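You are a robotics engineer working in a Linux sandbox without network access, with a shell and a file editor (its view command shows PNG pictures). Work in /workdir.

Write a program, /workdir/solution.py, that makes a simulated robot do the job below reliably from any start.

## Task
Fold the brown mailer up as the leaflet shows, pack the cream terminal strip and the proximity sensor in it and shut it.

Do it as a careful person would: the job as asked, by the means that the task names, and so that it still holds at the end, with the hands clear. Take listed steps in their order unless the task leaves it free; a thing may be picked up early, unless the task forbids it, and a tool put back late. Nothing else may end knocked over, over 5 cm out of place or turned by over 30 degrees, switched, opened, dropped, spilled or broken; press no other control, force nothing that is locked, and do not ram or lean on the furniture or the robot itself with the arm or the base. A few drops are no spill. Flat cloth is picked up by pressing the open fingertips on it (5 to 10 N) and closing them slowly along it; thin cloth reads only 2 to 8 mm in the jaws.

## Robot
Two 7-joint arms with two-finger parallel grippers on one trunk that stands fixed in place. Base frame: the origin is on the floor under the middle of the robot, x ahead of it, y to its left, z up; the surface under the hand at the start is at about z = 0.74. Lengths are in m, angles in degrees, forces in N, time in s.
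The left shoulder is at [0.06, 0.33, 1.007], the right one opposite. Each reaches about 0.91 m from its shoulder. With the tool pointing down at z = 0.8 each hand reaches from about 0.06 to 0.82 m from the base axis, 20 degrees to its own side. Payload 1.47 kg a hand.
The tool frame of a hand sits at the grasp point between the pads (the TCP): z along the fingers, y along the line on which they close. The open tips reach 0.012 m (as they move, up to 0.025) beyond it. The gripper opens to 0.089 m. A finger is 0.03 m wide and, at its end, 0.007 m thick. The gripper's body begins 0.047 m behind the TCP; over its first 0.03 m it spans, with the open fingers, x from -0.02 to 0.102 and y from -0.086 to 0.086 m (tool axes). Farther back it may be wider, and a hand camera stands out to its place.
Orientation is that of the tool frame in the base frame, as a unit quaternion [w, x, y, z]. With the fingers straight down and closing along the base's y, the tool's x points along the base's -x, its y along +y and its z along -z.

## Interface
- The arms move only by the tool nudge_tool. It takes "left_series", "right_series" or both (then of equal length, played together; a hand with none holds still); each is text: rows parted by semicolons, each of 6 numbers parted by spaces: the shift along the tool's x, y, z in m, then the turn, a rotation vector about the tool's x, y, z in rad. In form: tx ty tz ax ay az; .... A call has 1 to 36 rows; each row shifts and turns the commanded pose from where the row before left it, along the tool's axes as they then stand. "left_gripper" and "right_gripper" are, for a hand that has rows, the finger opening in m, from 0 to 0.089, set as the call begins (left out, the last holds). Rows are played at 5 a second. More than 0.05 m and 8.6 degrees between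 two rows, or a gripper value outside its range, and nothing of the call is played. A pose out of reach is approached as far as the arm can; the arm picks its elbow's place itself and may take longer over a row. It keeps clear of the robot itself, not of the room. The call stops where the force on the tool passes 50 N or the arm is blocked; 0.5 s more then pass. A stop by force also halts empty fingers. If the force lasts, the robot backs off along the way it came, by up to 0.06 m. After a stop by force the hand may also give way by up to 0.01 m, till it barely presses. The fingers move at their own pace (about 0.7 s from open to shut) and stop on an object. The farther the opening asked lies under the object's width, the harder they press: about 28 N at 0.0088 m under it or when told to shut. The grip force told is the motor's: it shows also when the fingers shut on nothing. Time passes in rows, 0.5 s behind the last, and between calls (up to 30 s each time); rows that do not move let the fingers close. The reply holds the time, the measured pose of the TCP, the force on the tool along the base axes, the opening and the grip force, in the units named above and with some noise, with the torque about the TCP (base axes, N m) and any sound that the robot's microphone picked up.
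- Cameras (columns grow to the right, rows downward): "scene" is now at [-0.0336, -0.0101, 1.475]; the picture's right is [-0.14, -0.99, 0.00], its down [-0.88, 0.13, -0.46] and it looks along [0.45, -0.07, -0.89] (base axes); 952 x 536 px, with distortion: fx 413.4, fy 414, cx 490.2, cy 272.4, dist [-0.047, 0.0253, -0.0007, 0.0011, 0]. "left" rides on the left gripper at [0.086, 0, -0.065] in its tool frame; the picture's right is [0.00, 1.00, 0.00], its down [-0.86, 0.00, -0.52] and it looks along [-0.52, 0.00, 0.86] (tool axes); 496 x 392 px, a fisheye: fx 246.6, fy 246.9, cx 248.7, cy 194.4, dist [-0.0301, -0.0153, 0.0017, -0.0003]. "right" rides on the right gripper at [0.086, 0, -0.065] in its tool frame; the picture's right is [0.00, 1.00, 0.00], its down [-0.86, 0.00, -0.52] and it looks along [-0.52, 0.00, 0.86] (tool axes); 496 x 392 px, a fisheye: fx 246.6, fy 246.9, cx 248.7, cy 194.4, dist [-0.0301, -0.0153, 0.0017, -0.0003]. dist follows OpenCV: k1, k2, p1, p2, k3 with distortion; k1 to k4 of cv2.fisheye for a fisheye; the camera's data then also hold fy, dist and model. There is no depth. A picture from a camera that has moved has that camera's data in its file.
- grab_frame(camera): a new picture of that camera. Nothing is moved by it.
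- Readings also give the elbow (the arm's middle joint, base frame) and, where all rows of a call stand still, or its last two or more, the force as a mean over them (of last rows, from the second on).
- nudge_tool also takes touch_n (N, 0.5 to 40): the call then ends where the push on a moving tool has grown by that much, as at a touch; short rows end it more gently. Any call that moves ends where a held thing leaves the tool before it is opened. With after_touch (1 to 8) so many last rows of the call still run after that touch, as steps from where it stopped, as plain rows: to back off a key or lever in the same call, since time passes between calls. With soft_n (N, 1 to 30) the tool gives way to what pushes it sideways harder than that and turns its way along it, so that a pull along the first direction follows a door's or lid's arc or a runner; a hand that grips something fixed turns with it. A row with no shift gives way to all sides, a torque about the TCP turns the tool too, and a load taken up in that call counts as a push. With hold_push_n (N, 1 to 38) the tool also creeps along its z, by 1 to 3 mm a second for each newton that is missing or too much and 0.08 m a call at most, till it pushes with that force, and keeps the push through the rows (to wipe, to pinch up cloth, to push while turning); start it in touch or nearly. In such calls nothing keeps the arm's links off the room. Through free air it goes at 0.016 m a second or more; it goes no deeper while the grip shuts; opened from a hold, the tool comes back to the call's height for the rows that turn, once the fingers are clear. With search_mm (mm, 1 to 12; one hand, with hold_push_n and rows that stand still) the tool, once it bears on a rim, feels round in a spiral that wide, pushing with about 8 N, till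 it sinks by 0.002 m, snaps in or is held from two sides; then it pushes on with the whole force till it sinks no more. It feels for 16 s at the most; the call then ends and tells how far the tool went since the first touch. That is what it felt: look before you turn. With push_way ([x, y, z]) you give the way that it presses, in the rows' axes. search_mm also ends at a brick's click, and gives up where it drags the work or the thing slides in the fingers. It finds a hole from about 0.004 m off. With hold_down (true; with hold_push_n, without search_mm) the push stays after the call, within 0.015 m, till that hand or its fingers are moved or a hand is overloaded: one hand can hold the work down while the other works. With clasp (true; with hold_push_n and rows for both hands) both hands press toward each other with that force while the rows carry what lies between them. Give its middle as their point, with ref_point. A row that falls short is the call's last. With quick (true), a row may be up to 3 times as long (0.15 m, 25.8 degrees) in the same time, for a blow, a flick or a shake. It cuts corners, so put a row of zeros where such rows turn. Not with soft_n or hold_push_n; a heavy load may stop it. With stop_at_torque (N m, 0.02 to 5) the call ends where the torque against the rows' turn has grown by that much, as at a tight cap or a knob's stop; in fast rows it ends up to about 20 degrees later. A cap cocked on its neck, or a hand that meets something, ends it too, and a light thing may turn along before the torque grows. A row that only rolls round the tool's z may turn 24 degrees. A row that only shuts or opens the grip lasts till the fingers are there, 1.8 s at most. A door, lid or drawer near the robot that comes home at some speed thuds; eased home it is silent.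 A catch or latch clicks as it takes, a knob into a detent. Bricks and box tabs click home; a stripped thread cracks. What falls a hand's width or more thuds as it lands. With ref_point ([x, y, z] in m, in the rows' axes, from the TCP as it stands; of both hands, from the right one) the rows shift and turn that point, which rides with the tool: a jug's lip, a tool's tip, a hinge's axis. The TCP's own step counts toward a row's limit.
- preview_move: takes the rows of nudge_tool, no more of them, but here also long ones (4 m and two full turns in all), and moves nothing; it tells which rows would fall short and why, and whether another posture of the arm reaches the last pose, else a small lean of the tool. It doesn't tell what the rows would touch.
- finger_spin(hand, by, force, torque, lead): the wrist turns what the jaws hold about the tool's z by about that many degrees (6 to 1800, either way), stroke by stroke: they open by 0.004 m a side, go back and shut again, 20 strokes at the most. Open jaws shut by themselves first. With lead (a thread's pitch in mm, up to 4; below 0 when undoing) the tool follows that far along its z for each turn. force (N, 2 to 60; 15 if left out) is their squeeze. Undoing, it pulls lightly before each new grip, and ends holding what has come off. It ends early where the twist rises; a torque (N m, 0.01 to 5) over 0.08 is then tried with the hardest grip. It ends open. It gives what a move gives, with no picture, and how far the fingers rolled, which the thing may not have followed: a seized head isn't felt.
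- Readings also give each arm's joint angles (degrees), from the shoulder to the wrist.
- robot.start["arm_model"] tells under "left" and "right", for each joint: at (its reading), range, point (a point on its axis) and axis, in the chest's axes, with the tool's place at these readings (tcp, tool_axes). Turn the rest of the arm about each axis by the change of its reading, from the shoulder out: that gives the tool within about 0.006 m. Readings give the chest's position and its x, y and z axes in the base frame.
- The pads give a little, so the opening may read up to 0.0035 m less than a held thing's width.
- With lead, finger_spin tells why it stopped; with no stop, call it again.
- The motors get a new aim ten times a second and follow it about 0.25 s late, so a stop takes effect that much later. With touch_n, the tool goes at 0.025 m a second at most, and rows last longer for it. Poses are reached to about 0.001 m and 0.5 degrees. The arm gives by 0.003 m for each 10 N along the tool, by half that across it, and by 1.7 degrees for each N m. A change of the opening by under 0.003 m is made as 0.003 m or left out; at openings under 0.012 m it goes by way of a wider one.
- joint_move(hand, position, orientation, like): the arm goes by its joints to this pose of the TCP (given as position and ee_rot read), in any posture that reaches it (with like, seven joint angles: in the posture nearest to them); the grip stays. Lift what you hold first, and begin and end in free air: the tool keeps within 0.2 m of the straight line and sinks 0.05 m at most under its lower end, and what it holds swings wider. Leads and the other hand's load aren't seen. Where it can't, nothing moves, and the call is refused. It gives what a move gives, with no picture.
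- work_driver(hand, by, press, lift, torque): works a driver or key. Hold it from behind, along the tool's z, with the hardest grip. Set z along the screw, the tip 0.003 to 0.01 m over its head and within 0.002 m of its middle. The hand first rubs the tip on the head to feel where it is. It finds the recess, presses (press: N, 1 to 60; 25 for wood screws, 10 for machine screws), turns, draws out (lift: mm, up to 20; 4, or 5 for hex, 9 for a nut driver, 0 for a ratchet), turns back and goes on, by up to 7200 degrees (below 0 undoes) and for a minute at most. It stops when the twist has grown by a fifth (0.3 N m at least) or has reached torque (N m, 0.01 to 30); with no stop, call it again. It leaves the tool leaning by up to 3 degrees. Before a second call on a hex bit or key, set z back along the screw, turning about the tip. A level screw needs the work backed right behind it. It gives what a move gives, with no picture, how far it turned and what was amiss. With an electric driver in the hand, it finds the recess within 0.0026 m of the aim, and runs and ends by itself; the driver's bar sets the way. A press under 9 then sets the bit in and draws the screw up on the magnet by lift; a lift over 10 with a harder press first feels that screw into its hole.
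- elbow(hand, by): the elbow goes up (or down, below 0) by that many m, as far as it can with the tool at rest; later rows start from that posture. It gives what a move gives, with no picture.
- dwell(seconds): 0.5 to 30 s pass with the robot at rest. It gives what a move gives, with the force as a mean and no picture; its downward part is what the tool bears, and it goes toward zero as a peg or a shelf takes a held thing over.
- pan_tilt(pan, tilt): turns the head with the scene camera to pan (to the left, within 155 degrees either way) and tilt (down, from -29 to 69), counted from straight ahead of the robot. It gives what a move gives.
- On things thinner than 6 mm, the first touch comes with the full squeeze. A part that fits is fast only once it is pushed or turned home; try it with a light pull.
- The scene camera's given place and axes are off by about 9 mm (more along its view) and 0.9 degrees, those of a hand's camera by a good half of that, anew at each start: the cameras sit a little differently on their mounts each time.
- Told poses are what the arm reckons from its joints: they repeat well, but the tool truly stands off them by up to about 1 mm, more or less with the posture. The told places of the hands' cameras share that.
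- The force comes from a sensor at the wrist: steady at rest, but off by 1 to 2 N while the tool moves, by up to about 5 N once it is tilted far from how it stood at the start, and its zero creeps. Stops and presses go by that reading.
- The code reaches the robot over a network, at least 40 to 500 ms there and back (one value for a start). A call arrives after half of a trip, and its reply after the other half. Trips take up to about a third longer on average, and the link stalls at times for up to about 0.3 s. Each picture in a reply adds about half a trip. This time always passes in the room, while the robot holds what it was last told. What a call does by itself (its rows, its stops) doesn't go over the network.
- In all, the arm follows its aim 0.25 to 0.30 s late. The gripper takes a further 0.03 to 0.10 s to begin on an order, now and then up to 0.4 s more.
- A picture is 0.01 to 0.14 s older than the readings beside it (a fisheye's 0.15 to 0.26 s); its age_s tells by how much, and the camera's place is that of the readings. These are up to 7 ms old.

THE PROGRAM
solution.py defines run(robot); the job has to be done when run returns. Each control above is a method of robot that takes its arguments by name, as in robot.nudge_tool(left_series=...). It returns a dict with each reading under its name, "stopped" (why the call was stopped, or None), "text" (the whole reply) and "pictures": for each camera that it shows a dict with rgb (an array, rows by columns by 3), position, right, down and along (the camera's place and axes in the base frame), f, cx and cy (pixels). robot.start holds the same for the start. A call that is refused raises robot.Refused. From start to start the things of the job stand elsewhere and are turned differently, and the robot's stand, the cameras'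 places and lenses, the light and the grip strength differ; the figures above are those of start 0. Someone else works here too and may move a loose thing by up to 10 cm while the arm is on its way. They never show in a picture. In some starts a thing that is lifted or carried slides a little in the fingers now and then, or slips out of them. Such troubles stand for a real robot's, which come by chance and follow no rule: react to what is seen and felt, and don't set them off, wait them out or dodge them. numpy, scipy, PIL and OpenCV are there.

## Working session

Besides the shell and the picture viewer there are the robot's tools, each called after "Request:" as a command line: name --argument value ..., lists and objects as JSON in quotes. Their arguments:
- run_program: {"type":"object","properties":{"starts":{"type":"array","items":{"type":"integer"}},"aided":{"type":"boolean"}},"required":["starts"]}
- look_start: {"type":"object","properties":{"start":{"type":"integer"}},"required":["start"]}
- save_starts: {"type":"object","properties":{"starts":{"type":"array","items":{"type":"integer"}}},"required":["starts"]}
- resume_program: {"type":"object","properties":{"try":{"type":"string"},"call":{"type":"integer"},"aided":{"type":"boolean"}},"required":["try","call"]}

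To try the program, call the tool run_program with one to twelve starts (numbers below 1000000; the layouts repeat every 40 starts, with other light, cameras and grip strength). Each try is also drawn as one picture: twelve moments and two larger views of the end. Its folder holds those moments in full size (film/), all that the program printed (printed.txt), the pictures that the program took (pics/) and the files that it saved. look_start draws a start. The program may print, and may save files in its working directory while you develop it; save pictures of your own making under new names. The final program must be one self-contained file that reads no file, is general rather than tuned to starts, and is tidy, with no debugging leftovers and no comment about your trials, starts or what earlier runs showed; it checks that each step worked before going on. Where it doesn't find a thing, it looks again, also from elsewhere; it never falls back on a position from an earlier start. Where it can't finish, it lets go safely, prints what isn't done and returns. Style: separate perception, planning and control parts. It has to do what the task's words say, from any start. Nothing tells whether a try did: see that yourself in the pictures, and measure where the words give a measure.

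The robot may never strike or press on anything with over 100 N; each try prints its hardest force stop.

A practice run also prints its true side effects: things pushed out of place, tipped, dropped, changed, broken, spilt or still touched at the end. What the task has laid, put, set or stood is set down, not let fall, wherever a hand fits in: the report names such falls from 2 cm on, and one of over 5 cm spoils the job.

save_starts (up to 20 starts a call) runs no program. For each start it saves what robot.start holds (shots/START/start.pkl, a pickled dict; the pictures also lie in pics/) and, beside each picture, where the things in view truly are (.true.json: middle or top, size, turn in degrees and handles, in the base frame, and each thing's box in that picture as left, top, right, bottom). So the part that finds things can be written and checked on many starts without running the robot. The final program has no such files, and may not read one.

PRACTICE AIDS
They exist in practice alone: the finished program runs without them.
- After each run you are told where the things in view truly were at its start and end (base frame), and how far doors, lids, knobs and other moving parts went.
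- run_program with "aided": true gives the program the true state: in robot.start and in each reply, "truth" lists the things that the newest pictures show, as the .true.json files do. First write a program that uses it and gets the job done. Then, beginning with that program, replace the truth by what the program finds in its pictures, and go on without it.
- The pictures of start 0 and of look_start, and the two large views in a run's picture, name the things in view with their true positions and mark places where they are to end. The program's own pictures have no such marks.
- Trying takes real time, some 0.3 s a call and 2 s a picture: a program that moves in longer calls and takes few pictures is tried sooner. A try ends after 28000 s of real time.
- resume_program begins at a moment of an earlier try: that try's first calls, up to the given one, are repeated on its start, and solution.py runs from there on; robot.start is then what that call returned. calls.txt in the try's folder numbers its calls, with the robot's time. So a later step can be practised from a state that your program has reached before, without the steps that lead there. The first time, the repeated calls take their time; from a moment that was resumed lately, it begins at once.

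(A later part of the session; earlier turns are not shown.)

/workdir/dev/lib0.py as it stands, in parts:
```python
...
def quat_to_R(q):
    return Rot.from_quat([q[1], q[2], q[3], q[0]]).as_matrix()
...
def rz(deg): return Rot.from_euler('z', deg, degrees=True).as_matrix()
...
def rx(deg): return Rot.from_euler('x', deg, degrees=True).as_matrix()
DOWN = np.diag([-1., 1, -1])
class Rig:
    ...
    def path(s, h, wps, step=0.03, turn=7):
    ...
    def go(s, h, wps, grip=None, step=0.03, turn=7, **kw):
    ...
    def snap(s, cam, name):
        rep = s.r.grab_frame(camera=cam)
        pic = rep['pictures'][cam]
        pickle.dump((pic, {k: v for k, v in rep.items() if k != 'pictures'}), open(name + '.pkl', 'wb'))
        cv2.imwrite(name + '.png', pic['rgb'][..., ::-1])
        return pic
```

View /workdir/v/a.png

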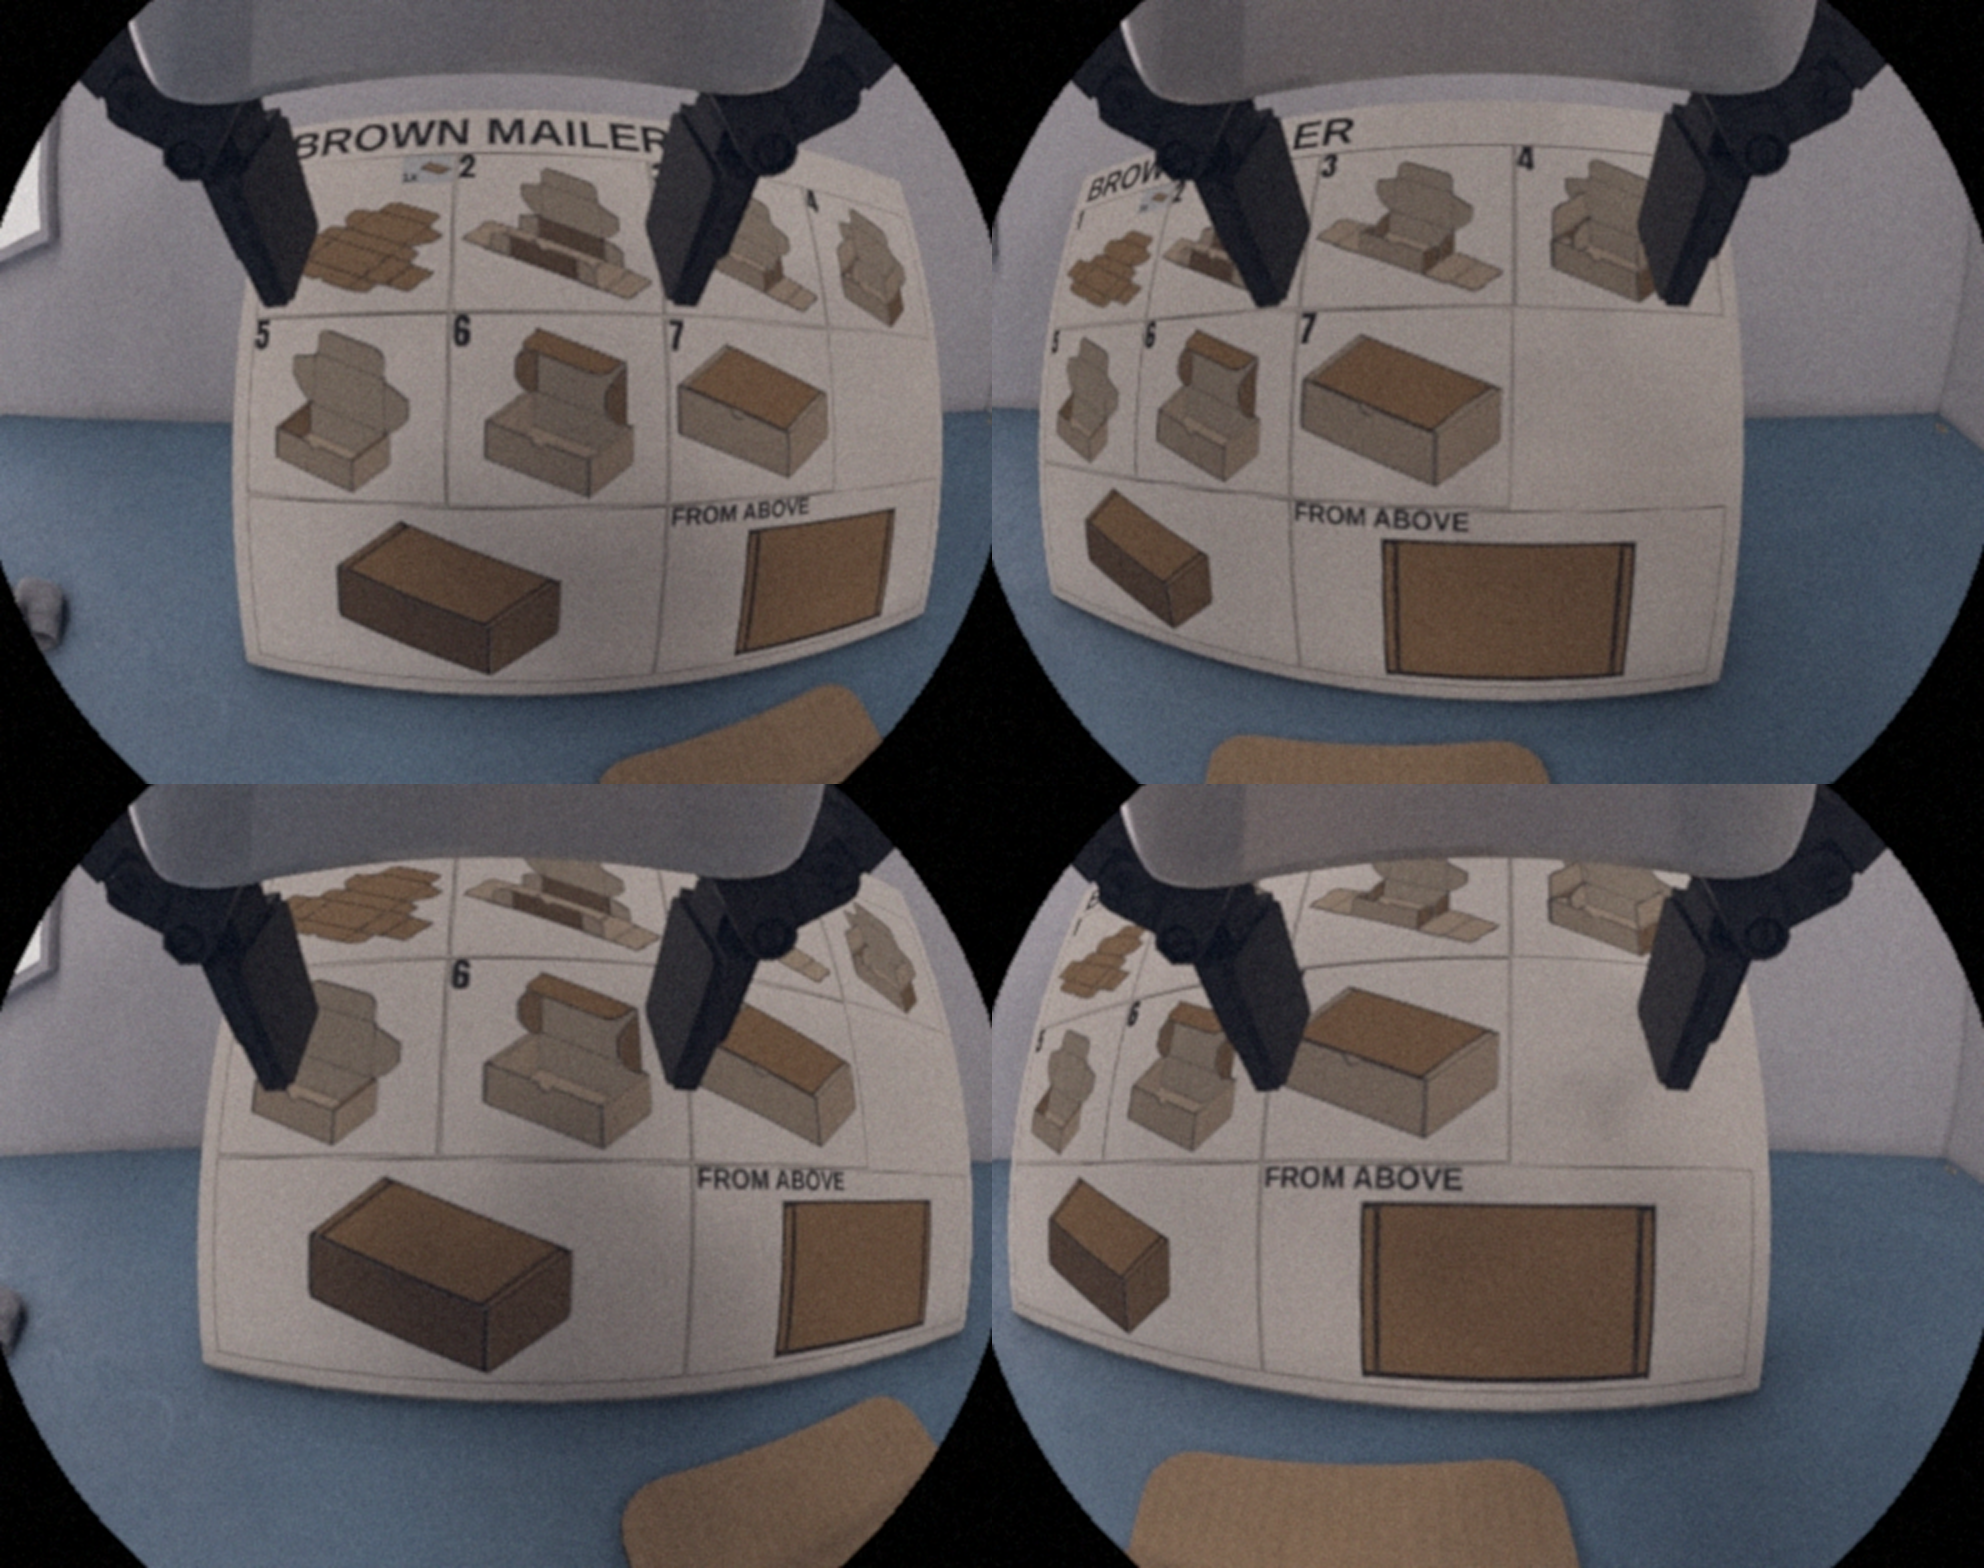

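```bash
cd /workdir; cat > dev/cam.py <<'EOF'
import numpy as np, cv2, pickle
def project(pic, P):
    P=np.asarray(P,float); d=P-pic['position']
    x=d@pic['right']; y=d@pic['down']; z=d@pic['along']; k=pic['dist']
    if pic['model']=='fisheye':
        r=np.hypot(x,y)+1e-12; t=np.arctan2(r,z); t2=t*t
        s=t*(1+t2*(k[0]+t2*(k[1]+t2*(k[2]+t2*k[3]))))/r
        u,v=x*s,y*s
    else:
        a,b=x/z,y/z; r2=a*a+b*b; s=1+r2*(k[0]+r2*(k[1]+r2*k[4]))
        u=a*s+2*k[2]*a*b+k[3]*(r2+2*a*a); v=b*s+k[2]*(r2+2*b*b)+2*k[3]*a*b
    return np.stack([u*pic['f']+pic['cx'],v*pic['fy']+pic['cy']],-1)
def plane_view(pic, origin, ex, ey, ur, vr, res):
    u=np.arange(ur[0],ur[1],res*np.sign(ur[1]-ur[0])); v=np.arange(vr[0],vr[1],res*np.sign(vr[1]-vr[0]))
    U,V=np.meshgrid(u,v)
    P=np.asarray(origin)+U[...,None]*np.asarray(ex)+V[...,None]*np.asarray(ey)
    m=project(pic,P).astype(np.float32)
    return cv2.remap(np.ascontiguousarray(pic['rgb'][...,::-1]),m[...,0],m[...,1],cv2.INTER_CUBIC),u,v
def grid(im,u,v,step=0.01,lab=5):
    im=im.copy(); ov=im.copy()
    for k in range(int(np.ceil(u.min()/step)),int(u.max()/step)+1):
        i=int(np.argmin(abs(u-k*step))); cv2.line(ov,(i,0),(i,len(v)),(0,255,255) if k%lab==0 else (255,255,255),1)
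        if k%lab==0: cv2.putText(im,'%d'%round(k*step*1000),(i+2,12),0,.45,(0,255,0),1); cv2.putText(ov,'%d'%round(k*step*1000),(i+2,12),0,.45,(0,255,0),1)
    for k in range(int(np.ceil(v.min()/step)),int(v.max()/step)+1):
        i=int(np.argmin(abs(v-k*step))); cv2.line(ov,(0,i),(len(u),i),(0,255,255) if k%lab==0 else (255,255,255),1)
        if k%lab==0: cv2.putText(im,'%d'%round(k*step*1000),(2,i-2),0,.45,(0,255,0),1); cv2.putText(ov,'%d'%round(k*step*1000),(2,i-2),0,.45,(0,255,0),1)
    return cv2.addWeighted(im,.8,ov,.2,0)
def gam(im,g=0.7): return (255*(im/255.)**g).astype(np.uint8)
EOF
python3 -c "
import sys; sys.path.insert(0,'dev')
from cam import *
d='runs/003_start5/'
a=np.radians(7); ex=np.array([np.cos(a),np.sin(a),0]); ey=np.array([-np.sin(a),np.cos(a),0])
o=[.374,-.154,.743]
pic=pickle.load(open(d+'blank0.pkl','rb'))[0]
im0,u,v=plane_view(pic,o,ey,ex,(.25,-.25),(.3,-.14),.0005)
pic=pickle.load(open(d+'blank1.pkl','rb'))[0]
im1,u1,v1=plane_view(pic,o,ey,ex,(.25,0.0),(.13,-.14),.0003)
pic=pickle.load(open(d+'blank4.pkl','rb'))[0]
im2,u2,v2=plane_view(pic,o,ey,ex,(.15,-.15),(.3,.1),.0004)
cv2.imwrite('v/a.png',grid(gam(im0),u,v)); cv2.imwrite('v/b.png',grid(gam(im1),u1,v1));cv2.imwrite('v/c.png',grid(gam(im2),u2,v2))
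ims=[gam(cv2.imread(d+f'grip_{s}{i}.png')) for s in ['side','front'] for i in range(3)]
cv2.imwrite('v/d.png',np.vstack([np.hstack(ims[:3]),np.hstack(ims[3:])]))
"
```

```text
(no output)
```

View /workdir/v/a.png

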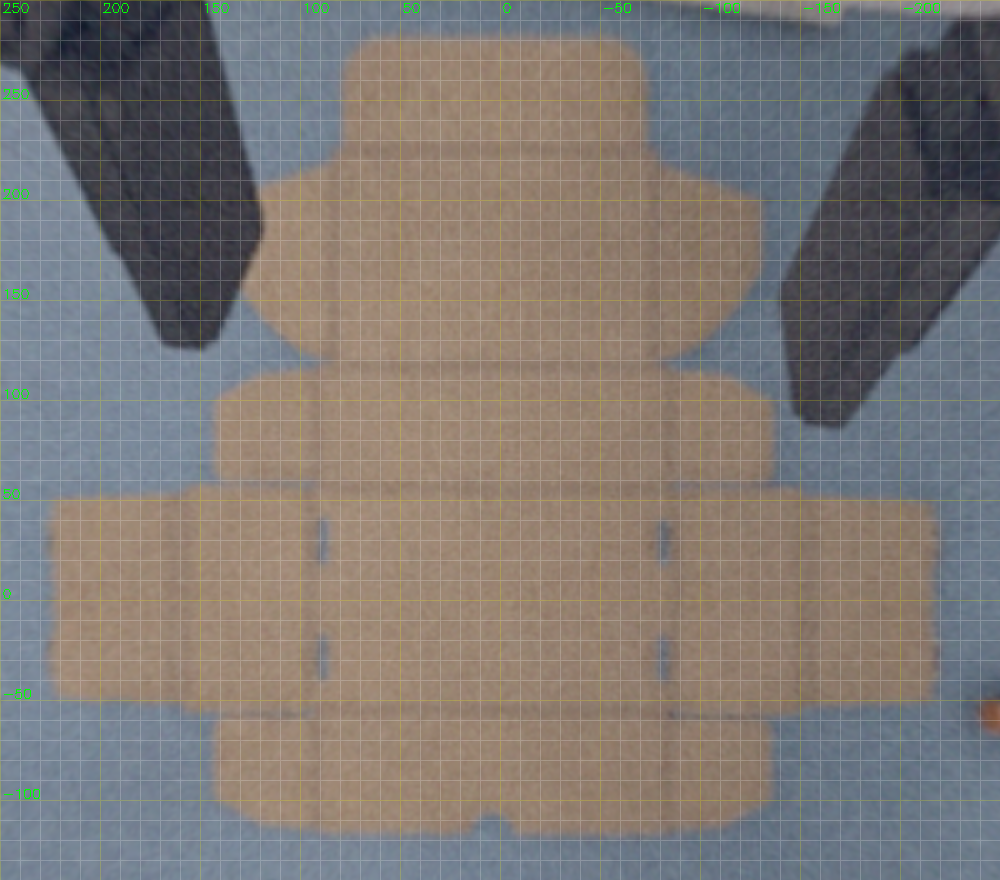

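View /workdir/v/b.png

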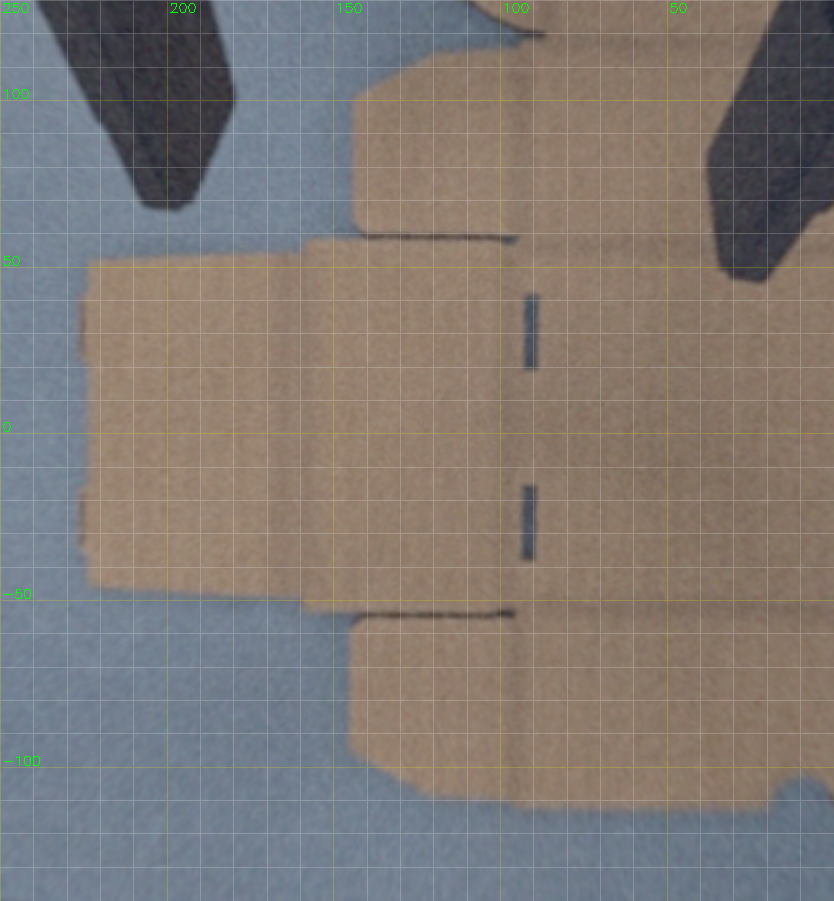

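View /workdir/v/d.png

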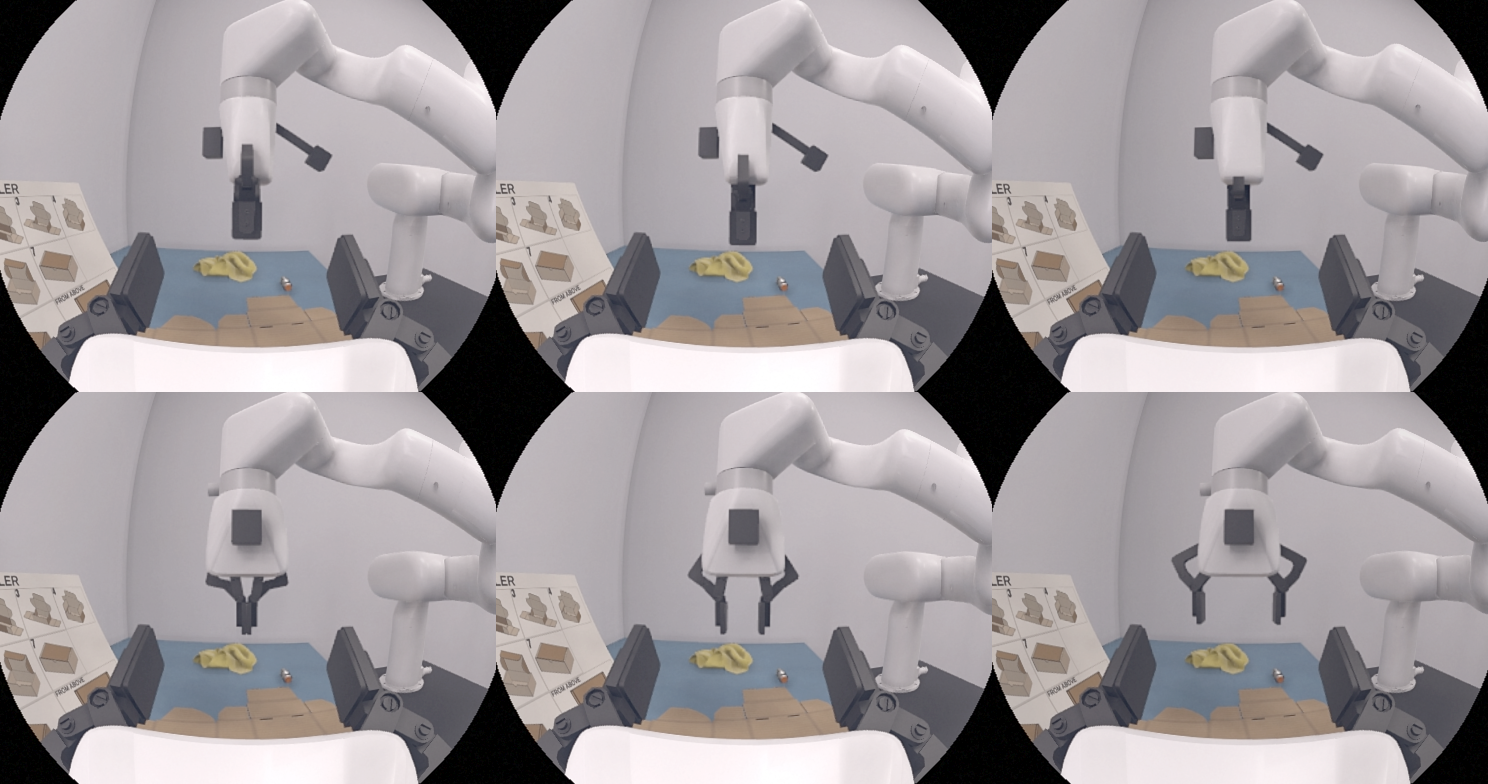

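```bash
cd /workdir; python3 -c "
import sys; sys.path.insert(0,'dev')
from cam import *
from lib0 import *
d='runs/003_start5/'
out=[]
for n,ax in [('grip_side2',0),('grip_front0',1),('grip_front2',1)]:
    pic,rep=pickle.load(open(d+n+'.pkl','rb'))
    p=np.array(rep['right_position']);R=quat_to_R(rep['right_ee_rot'])
    im,u,v=plane_view(pic,p,R[:,ax],R[:,2],(-.09,.12) if ax==0 else (-.09,.09),(-.3,.04),.0004)
    out.append(grid(gam(im,.8),u,v))
cv2.imwrite('v/a.png',np.hstack(out))
"
```

```text
Traceback (most recent call last):
  File "<string>", line 9, in <module>
    p=np.array(rep['right_position']);R=quat_to_R(rep['right_ee_rot'])
               ~~~^^^^^^^^^^^^^^^^^^
KeyError: 'right_position'
```

View /workdir/v/a.png

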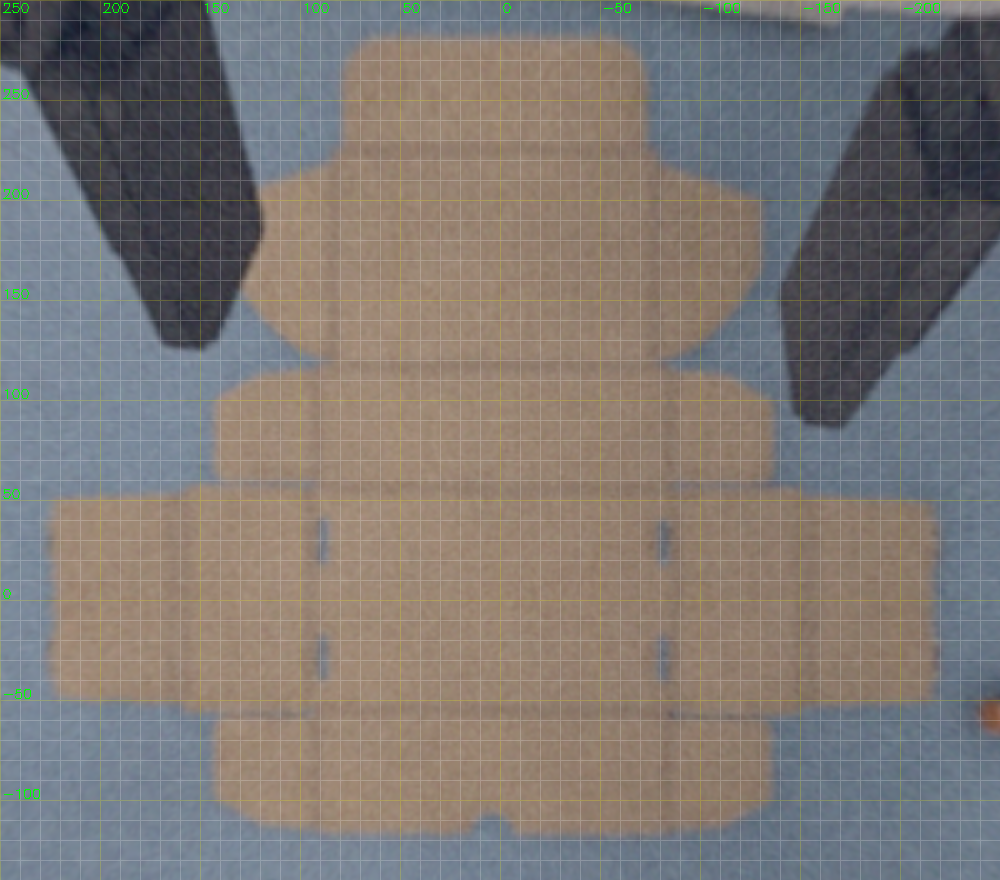

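```bash
cd /workdir; python3 -c "
import sys; sys.path.insert(0,'dev')
from cam import *
from lib0 import *
d='runs/003_start5/'
out=[]
for n,ax in [('grip_side2',0),('grip_front0',1),('grip_front2',1)]:
    pic,rep=pickle.load(open(d+n+'.pkl','rb'))
    p=np.array([.45,-.15,.95]);R=DOWN if ax==0 else rz(90)@DOWN
    im,u,v=plane_view(pic,p,R[:,ax],R[:,2],(-.09,.12) if ax==0 else (-.09,.09),(-.3,.04),.0004)
    out.append(grid(gam(im,.8),u,v))
print(rep.keys(), rep['text'][:300])
cv2.imwrite('v/a.png',np.hstack(out))
"
```

```text
dict_keys(['stopped', 'text', 'taken', 'truth']) taken
```

View /workdir/v/a.png

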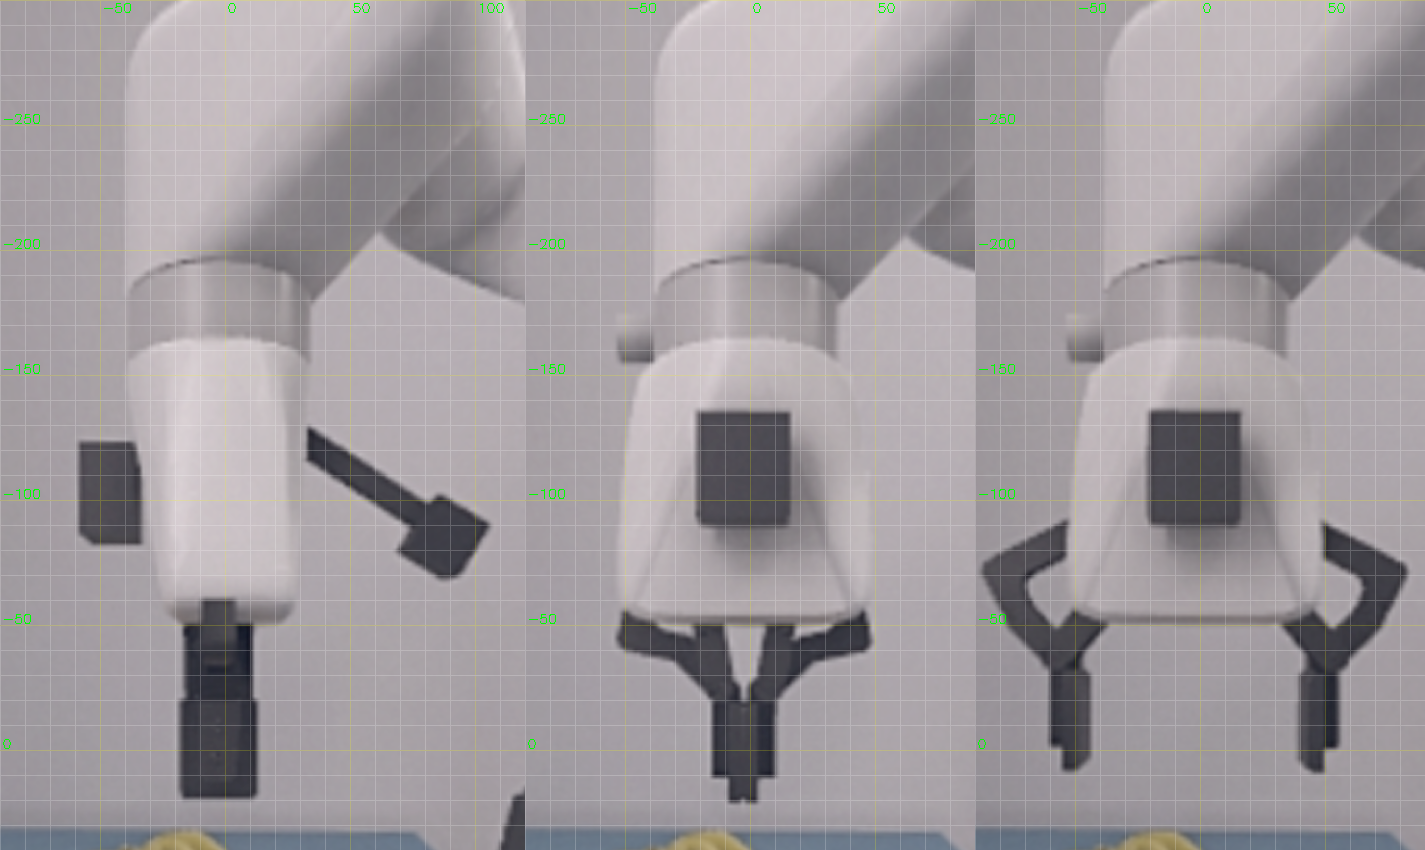

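```bash
cd /workdir; cat > dev/lib1.py <<'EOF'
SHORT = {'front wall':'F','back wall':'B','left front ear':'lfe','right front ear':'rfe','left back ear':'lbe','right back ear':'rbe','left outer wall':'lo','right outer wall':'ro','left wall top':'lt','right wall top':'rt','left inner wall':'li','right inner wall':'ri','lid':'lid','left lid wing':'lw','right lid wing':'rw','tuck flap':'tuck'}
def tr(rep):
    return {t['name']: t for t in rep.get('truth', [])}
def show(rep, tag=''):
    T = tr(rep); m = T.get('brown mailer')
    print(tag, 't=%s' % rep.get('time_s'), (m['centre'], m['yaw'], m['tilt']) if m else None, ' '.join('%s=%.0f' % (v, T['brown mailer ' + k]['now']) for k, v in SHORT.items() if 'brown mailer ' + k in T))
class Frame:
    def __init__(s, rep):
        m = tr(rep)['brown mailer']
        s.o = np.array([m['centre'][0], m['centre'][1], 0.74]); s.R = rz(m['yaw'] + 90)
    def P(s, x, y, z): return s.o + s.R @ np.array([x, y, z]) / 1000.
    def tip(s, p, R, L=0.024):
        R = s.R @ R
        return s.P(*p) - L * R[:, 2], R
RL = rz(-90) @ DOWN
RR = rz(90) @ DOWN
EOF
cat dev/lib0.py dev/lib1.py > solution.py; cat >> solution.py <<'EOF'

def run(robot):
    g = Rig(robot); M = Frame(robot.start); show(robot.start)
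    g.go('left', [M.tip((0, 200, 200), RL)], grip=0)
    g.go('right', [M.tip((-150, -120, 100), RR)], grip=0)
    for o in (0, 0.02, 0.04, 0.06, 0.089):
        g.go('right', [M.tip((-150, -120, 12), RR)], grip=o)
        r = g.go('right', [M.tip((-150, -120, -20), RR)], step=0.002, touch_n=3)
        print('open', o, r['right_opening'], r['right_position'], r['right_wrist_force'], r['stopped'])
        r = g.last = robot.dwell(seconds=0.5)
        print('   dwell', r['right_position'], r['right_wrist_force'])
        if o == 0:
            for row in ['0 0 0.002 0 0 0', '0 0 0 0 0 0', '0 0 0 0 0 0', '0 0 0.001 0 0 0', '0 0 -0.001 0 0 0', '0 0 -0.001 0 0 0']:
                r = g.last = robot.nudge_tool(right_series=row); print('   row', row, r['right_position'], r['right_wrist_force'], r['time_s'])
        g.go('right', [M.tip((-150, -120, 12), RR)])
    g.go('right', [M.tip((-135, -30, 30), rx(10) @ RR)], grip=0)
    HL = rx(-25) @ RL
    g.go('left', [M.tip((35, 45, 30), HL)])
    r = g.go('left', [M.tip((35, 45, 0), HL)], step=0.003, touch_n=10); print(r['left_position'])
    W = RR
    g.go('right', [M.tip((-135, -60, 10), W)])
    r = g.go('right', [M.tip((-135, -60, -5), W)], step=0.002, touch_n=2); print(r['right_position'])
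    z0 = (r['right_position'][2] - 0.74 - 0.024) * 1000
    g.go('right', [M.tip((-135, -60, z0 + 1.0), W)])
    r = g.go('right', [M.tip((-115, -60, z0 + 1.0), W)], step=0.001, touch_n=2.5); show(r)
    p = M.R.T @ (np.array(r['right_position']) - M.o) * 1000; print('contact', p)
    x0 = p[0]
    robot.grab_frame(camera='scene')
    for a in (3, 6, 10, 15, 20, 30):
        t = np.radians(a)
        r = g.go('right', [M.tip((x0 + 61 * (1 - np.cos(t)) + 0.5, -60, z0 + 1 + 61 * np.sin(t)), W)], step=0.002); show(r, a)
    g.snap('scene', 's1'); g.snap('left', 'l1')
    print(r['text'])
EOF
```

```text
(no output)
```

Request:
run_program --starts '[6]' --aided true

```text
start 6: the program crashed; ended at 49 s after 32 calls; force stops 0; side effects: none; picture: runs/004_start6/film.png
truly, at the start (base frame, m): brown mailer middle [0.385, -0.051, 0.741], turned -93.0 degrees; cream terminal strip middle [0.385, 0.306, 0.748], turned -76.0 degrees; brown mailer inside top [0.389, -0.051, 0.743], turned -93.0 degrees; proximity sensor middle [0.378, -0.373, 0.752], turned -107.0 degrees; brown mailer left wall top middle [0.392, 0.109, 0.741], turned to 0.0 degrees (shut 90.0, open 0.0); brown mailer left outer wall middle [0.391, 0.074, 0.741], turned to -0.0 degrees (shut 90.0, open 0.0); brown mailer left inner wall middle [0.394, 0.143, 0.741], turned to 0.0 degrees (shut 90.0, open 0.0); brown mailer left front ear middle [0.304, 0.068, 0.741], turned to -0.0 degrees (shut 90.0, open 0.0); brown mailer left back ear middle [0.477, 0.06, 0.741], turned to 0.0 degrees (shut 90.0, open 0.0); brown mailer right inner wall middle [0.376, -0.245, 0.741], turned to 0.0 degrees (shut 90.0, open 0.0); brown mailer right wall top middle [0.378, -0.211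, 0.741], turned to 0.0 degrees (shut 90.0, open 0.0); brown mailer right outer wall middle [0.379, -0.176, 0.741], turned to -0.0 degrees (shut 90.0, open 0.0); brown mailer right back ear middle [0.466, -0.17, 0.741], turned to 0.0 degrees (shut 90.0, open 0.0); brown mailer right front ear middle [0.293, -0.162, 0.741], turned to -0.0 degrees (shut 90.0, open 0.0); brown mailer front wall middle [0.297, -0.047, 0.741], turned to 0.0 degrees (shut 90.0, open 0.0); brown mailer back wall middle [0.473, -0.055, 0.741], turned to -0.0 degrees (shut 90.0, open 0.0)
truly, at the end (base frame, m): brown mailer middle [0.385, -0.051, 0.742], turned -93.0 degrees; cream terminal strip middle [0.385, 0.306, 0.748], turned -76.0 degrees; brown mailer inside top [0.389, -0.051, 0.743], turned -93.0 degrees; proximity sensor middle [0.378, -0.373, 0.752], turned -107.0 degrees; brown mailer front wall middle [0.297, -0.047, 0.742], turned to -0.0 degrees (shut 90.0, open 0.0); brown mailer right front ear middle [0.293, -0.162, 0.742], turned to -0.0 degrees (shut 90.0, open 0.0); brown mailer left front ear middle [0.304, 0.068, 0.742], turned to -0.0 degrees (shut 90.0, open 0.0); brown mailer right outer wall middle [0.379, -0.176, 0.742], turned to 0.0 degrees (shut 90.0, open 0.0); brown mailer right wall top middle [0.378, -0.211, 0.742], turned to -0.0 degrees (shut 90.0, open 0.0); brown mailer left outer wall middle [0.391, 0.074, 0.742], turned to -0.0 degrees (shut 90.0, open 0.0); brown mailer right inner wall middle [0.376, -0.245, 0.742], turned to -0.0 degrees (shut 90.0, open 0.0); brown mailer left inner wall middle [0.394, 0.143, 0.742], turned to -0.0 degrees (shut 90.0, open 0.0); brown mailer left wall top middle [0.392, 0.109, 0.742], turned to -0.0 degrees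 (shut 90.0, open 0.0); brown mailer back wall middle [0.473, -0.055, 0.742], turned to 0.0 degrees (shut 90.0, open 0.0); brown mailer right back ear middle [0.466, -0.17, 0.742], turned to 0.0 degrees (shut 90.0, open 0.0); brown mailer left back ear middle [0.477, 0.06, 0.742], turned to 0.0 degrees (shut 90.0, open 0.0)
truly, parts that move: brown mailer left wall top turns from 90 (shut) to 0 (open) degrees: 0 at the start, 0 to 0 on the way, -0 at the end; brown mailer left outer wall turns from 90 (shut) to 0 (open) degrees: -0 at the start, -0 to -0 on the way, -0 at the end; brown mailer left inner wall turns from 90 (shut) to 0 (open) degrees: 0 at the start, 0 to 0 on the way, -0 at the end; brown mailer left front ear turns from 90 (shut) to 0 (open) degrees: -0 at the start, -0 to -0 on the way, -0 at the end; brown mailer left back ear turns from 90 (shut) to 0 (open) degrees: 0 at the start, 0 to 0 on the way, 0 at the end; brown mailer right inner wall turns from 90 (shut) to 0 (open) degrees: 0 at the start, 0 to 0 on the way, -0 at the end; brown mailer right wall top turns from 90 (shut) to 0 (open) degrees: 0 at the start, 0 to 0 on the way, -0 at the end; brown mailer right outer wall turns from 90 (shut) to 0 (open) degrees: -0 at the start, -0 to -0 on the way, 0 at the end
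  0.4] deg 0.3 F [0.0, 0.1, 0.0] q [106.9, -68.2, -81.7, 168.6, -77.5, 70.2, -172.4]
  stopped: stopped in row 9 (right hand): the force on the tool changed by as much as was asked; the commanded pose now lies on the row's line, as far along as the tool got
right err mm [-0.  -0.  19.9] deg 0.4 F [-0.5, 0.3, 1.0] q [108.3, -66.8, -85.5, 168.5, -80.9, 68.2, -171.3]
open 0.06 0.06 [0.2289, -0.163, 0.7639] [-0.5, 0.3, 1.0] stopped in row 9 (right hand): the force on the tool changed by as much as was asked; the commanded pose now lies on the row's line, as far along as the tool got
   dwell [0.2289, -0.163, 0.764] [-0.7, 0.1, 1.2]
right err mm [-0. -0.  0.] deg 0.1 F [0.0, 0.0, -0.1] q [106.8, -67.6, -81.6, 168.7, -77.5, 69.5, -171.9]
right err mm [-0.   0.1 -0.1] deg 0.4 F [-0.1, 0.0, 0.0] q [107.6, -67.2, -81.6, 168.4, -77.1, 69.8, -171.6]
  stopped: stopped in row 13 (right hand): the force on the tool changed by as much as was asked; the commanded pose now lies on the row's line, as far along as the tool got
right err mm [-0.1  0.3 11.2] deg 0.4 F [0.1, -0.1, 0.1] q [109.4, -65.5, -88.1, 168.1, -82.5, 66.3, -170.5]
open 0.089 0.0887 [0.2288, -0.1627, 0.7552] [0.1, -0.1, 0.1] stopped in row 13 (right hand): the force on the tool changed by as much as was asked; the commanded pose now lies on the row's line, as far along as the tool got
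   dwell [0.2289, -0.1627, 0.7552] [-0.3, 0.1, -0.1]
right err mm [-0.1 -0.1 -0.2] deg 0.3 F [-0.1, 0.0, -0.3] q [106.5, -66.6, -81.5, 168.8, -77.1, 68.6, -172.2]
right err mm [-1.   0.3 -0.3] deg 0.3 F [0.2, -0.3, -0.4] q [122.3, -68.0, -85.6, 159.6, -80.3, 61.4, -165.4]
left err mm [-29.9 140.9 173. ] deg 24.6 F [0.1, 0.2, -0.1] q [158.5, -115.7, -36.6, 125.2, -83.6, 146.7, -175.4]
Traceback (most recent call last):
  File "solution.py", line 88, in run
    r = g.go('left', [M.tip((35, 45, 0), HL)], step=0.003, touch_n=10); print(r['left_position'])
  File "solution.py", line 43, in go
    s.last = s.r.nudge_tool(**a, **kw)
             ~~~~~~~~~~~~~~^^^^^^^^^^^
Refused: row 1 steps farther than a row can; nothing moved
```

```bash
cd /workdir; cut -c1-170 runs/004_start6/printed.txt | grep -v stopped: | head -50
```

```text
 t=0.0 ([0.385, -0.051, 0.741], -93.0, 0) F=0 B=-0 lfe=-0 rfe=-0 lbe=0 rbe=0 lo=-0 ro=-0 lt=0 rt=0 li=0 ri=0
left err mm [-1.9 -1.1  4.4] deg 3.7 F [0.3, 0.4, -0.2] q [159.3, -115.7, -35.4, 124.6, -83.4, 148.2, -175.2]
right err mm [-0.4  0.5 -0.4] deg 0.2 F [0.3, 0.5, 0.0] q [105.6, -76.1, -59.8, 164.3, -57.4, 84.4, -175.0]
right err mm [ 0.8 -0.9 -0.4] deg 0.3 F [0.3, 0.2, 0.2] q [107.4, -69.8, -82.3, 168.3, -78.1, 71.9, -171.7]
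right err mm [ 0.5 -0.3 20.5] deg 0.3 F [0.0, 0.3, 0.5] q [108.4, -68.8, -85.7, 168.3, -81.4, 70.1, -170.7]
open 0 0.0 [0.2294, -0.1633, 0.7645] [0.0, 0.3, 0.5] stopped in row 8 (right hand): the force on the tool changed by as much as was asked; the commanded pose now lies on 
   dwell [0.2293, -0.1633, 0.7645] [0.1, 0.0, 0.4]
   row 0 0 0.002 0 0 0 [0.2293, -0.1633, 0.7644] [-0.6, -1.8, 6.6] 13.4
   row 0 0 0 0 0 0 [0.2293, -0.1633, 0.7644] [-0.8, -1.7, 6.4] 14.4
   row 0 0 0 0 0 0 [0.2293, -0.1633, 0.7644] [-0.9, -1.5, 6.6] 15.3
   row 0 0 0.001 0 0 0 [0.2293, -0.1633, 0.7644] [-1.2, -2.4, 9.7] 16.3
   row 0 0 -0.001 0 0 0 [0.2293, -0.1633, 0.7644] [-1.0, -2.0, 6.8] 17.2
   row 0 0 -0.001 0 0 0 [0.2293, -0.1633, 0.7645] [-0.5, -0.6, 3.7] 18.2
right err mm [-0.6  0.6 -1.4] deg 0.4 F [-0.4, 0.1, -0.2] q [107.5, -69.2, -82.5, 168.5, -78.5, 71.1, -171.8]
right err mm [ 0.5 -0.2  0.2] deg 0.3 F [-0.3, 0.2, -0.2] q [107.2, -69.3, -82.1, 168.5, -78.0, 71.2, -171.7]
right err mm [ 0.4  0.2 21.3] deg 0.3 F [-0.1, 0.1, 0.5] q [108.4, -68.1, -85.3, 168.3, -80.9, 69.5, -170.8]
open 0.02 0.02 [0.2293, -0.1628, 0.7653] [-0.1, 0.1, 0.5] stopped in row 8 (right hand): the force on the tool changed by as much as was asked; the commanded pose now lie
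   dwell [0.2291, -0.1628, 0.7653] [-0.2, 0.0, 0.3]
right err mm [ 0.3 -1.   0.3] deg 0.6 F [0.0, 0.2, -0.1] q [106.8, -69.0, -82.0, 168.4, -77.4, 70.9, -172.9]
right err mm [ 0.2  0.9 -0.1] deg 0.2 F [-0.2, 0.2, 0.1] q [107.5, -68.6, -82.0, 168.4, -77.8, 70.6, -171.5]
right err mm [ 0.4  0.2 20.2] deg 0.2 F [-0.2, 0.1, 0.6] q [108.5, -67.4, -85.5, 168.4, -80.9, 68.8, -170.8]
open 0.04 0.04 [0.2293, -0.1628, 0.7642] [-0.2, 0.1, 0.6] stopped in row 8 (right hand): the force on the tool changed by as much as was asked; the commanded pose now lie
   dwell [0.2291, -0.1628, 0.7642] [-0.3, -0.1, 0.1]
right err mm [ 0.2 -0.1 -0.5] deg 0.1 F [-0.2, 0.1, 0.0] q [107.0, -68.1, -82.0, 168.6, -77.8, 70.0, -171.9]
right err mm [ 0.1 -0.2  0.4] deg 0.3 F [0.0, 0.1, 0.0] q [106.9, -68.2, -81.7, 168.6, -77.5, 70.2, -172.4]
right err mm [-0.  -0.  19.9] deg 0.4 F [-0.5, 0.3, 1.0] q [108.3, -66.8, -85.5, 168.5, -80.9, 68.2, -171.3]
open 0.06 0.06 [0.2289, -0.163, 0.7639] [-0.5, 0.3, 1.0] stopped in row 9 (right hand): the force on the tool changed by as much as was asked; the commanded pose now lies
   dwell [0.2289, -0.163, 0.764] [-0.7, 0.1, 1.2]
right err mm [-0. -0.  0.] deg 0.1 F [0.0, 0.0, -0.1] q [106.8, -67.6, -81.6, 168.7, -77.5, 69.5, -171.9]
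right err mm [-0.   0.1 -0.1] deg 0.4 F [-0.1, 0.0, 0.0] q [107.6, -67.2, -81.6, 168.4, -77.1, 69.8, -171.6]
right err mm [-0.1  0.3 11.2] deg 0.4 F [0.1, -0.1, 0.1] q [109.4, -65.5, -88.1, 168.1, -82.5, 66.3, -170.5]
open 0.089 0.0887 [0.2288, -0.1627, 0.7552] [0.1, -0.1, 0.1] stopped in row 13 (right hand): the force on the tool changed by as much as was asked; the commanded pose now
   dwell [0.2289, -0.1627, 0.7552] [-0.3, 0.1, -0.1]
right err mm [-0.1 -0.1 -0.2] deg 0.3 F [-0.1, 0.0, -0.3] q [106.5, -66.6, -81.5, 168.8, -77.1, 68.6, -172.2]
right err mm [-1.   0.3 -0.3] deg 0.3 F [0.2, -0.3, -0.4] q [122.3, -68.0, -85.6, 159.6, -80.3, 61.4, -165.4]
left err mm [-29.9 140.9 173. ] deg 24.6 F [0.1, 0.2, -0.1] q [158.5, -115.7, -36.6, 125.2, -83.6, 146.7, -175.4]
Traceback (most recent call last):
  File "solution.py", line 88, in run
    r = g.go('left', [M.tip((35, 45, 0), HL)], step=0.003, touch_n=10); print(r['left_position'])
  File "solution.py", line 43, in go
    s.last = s.r.nudge_tool(**a, **kw)
             ~~~~~~~~~~~~~~^^^^^^^^^^^
```

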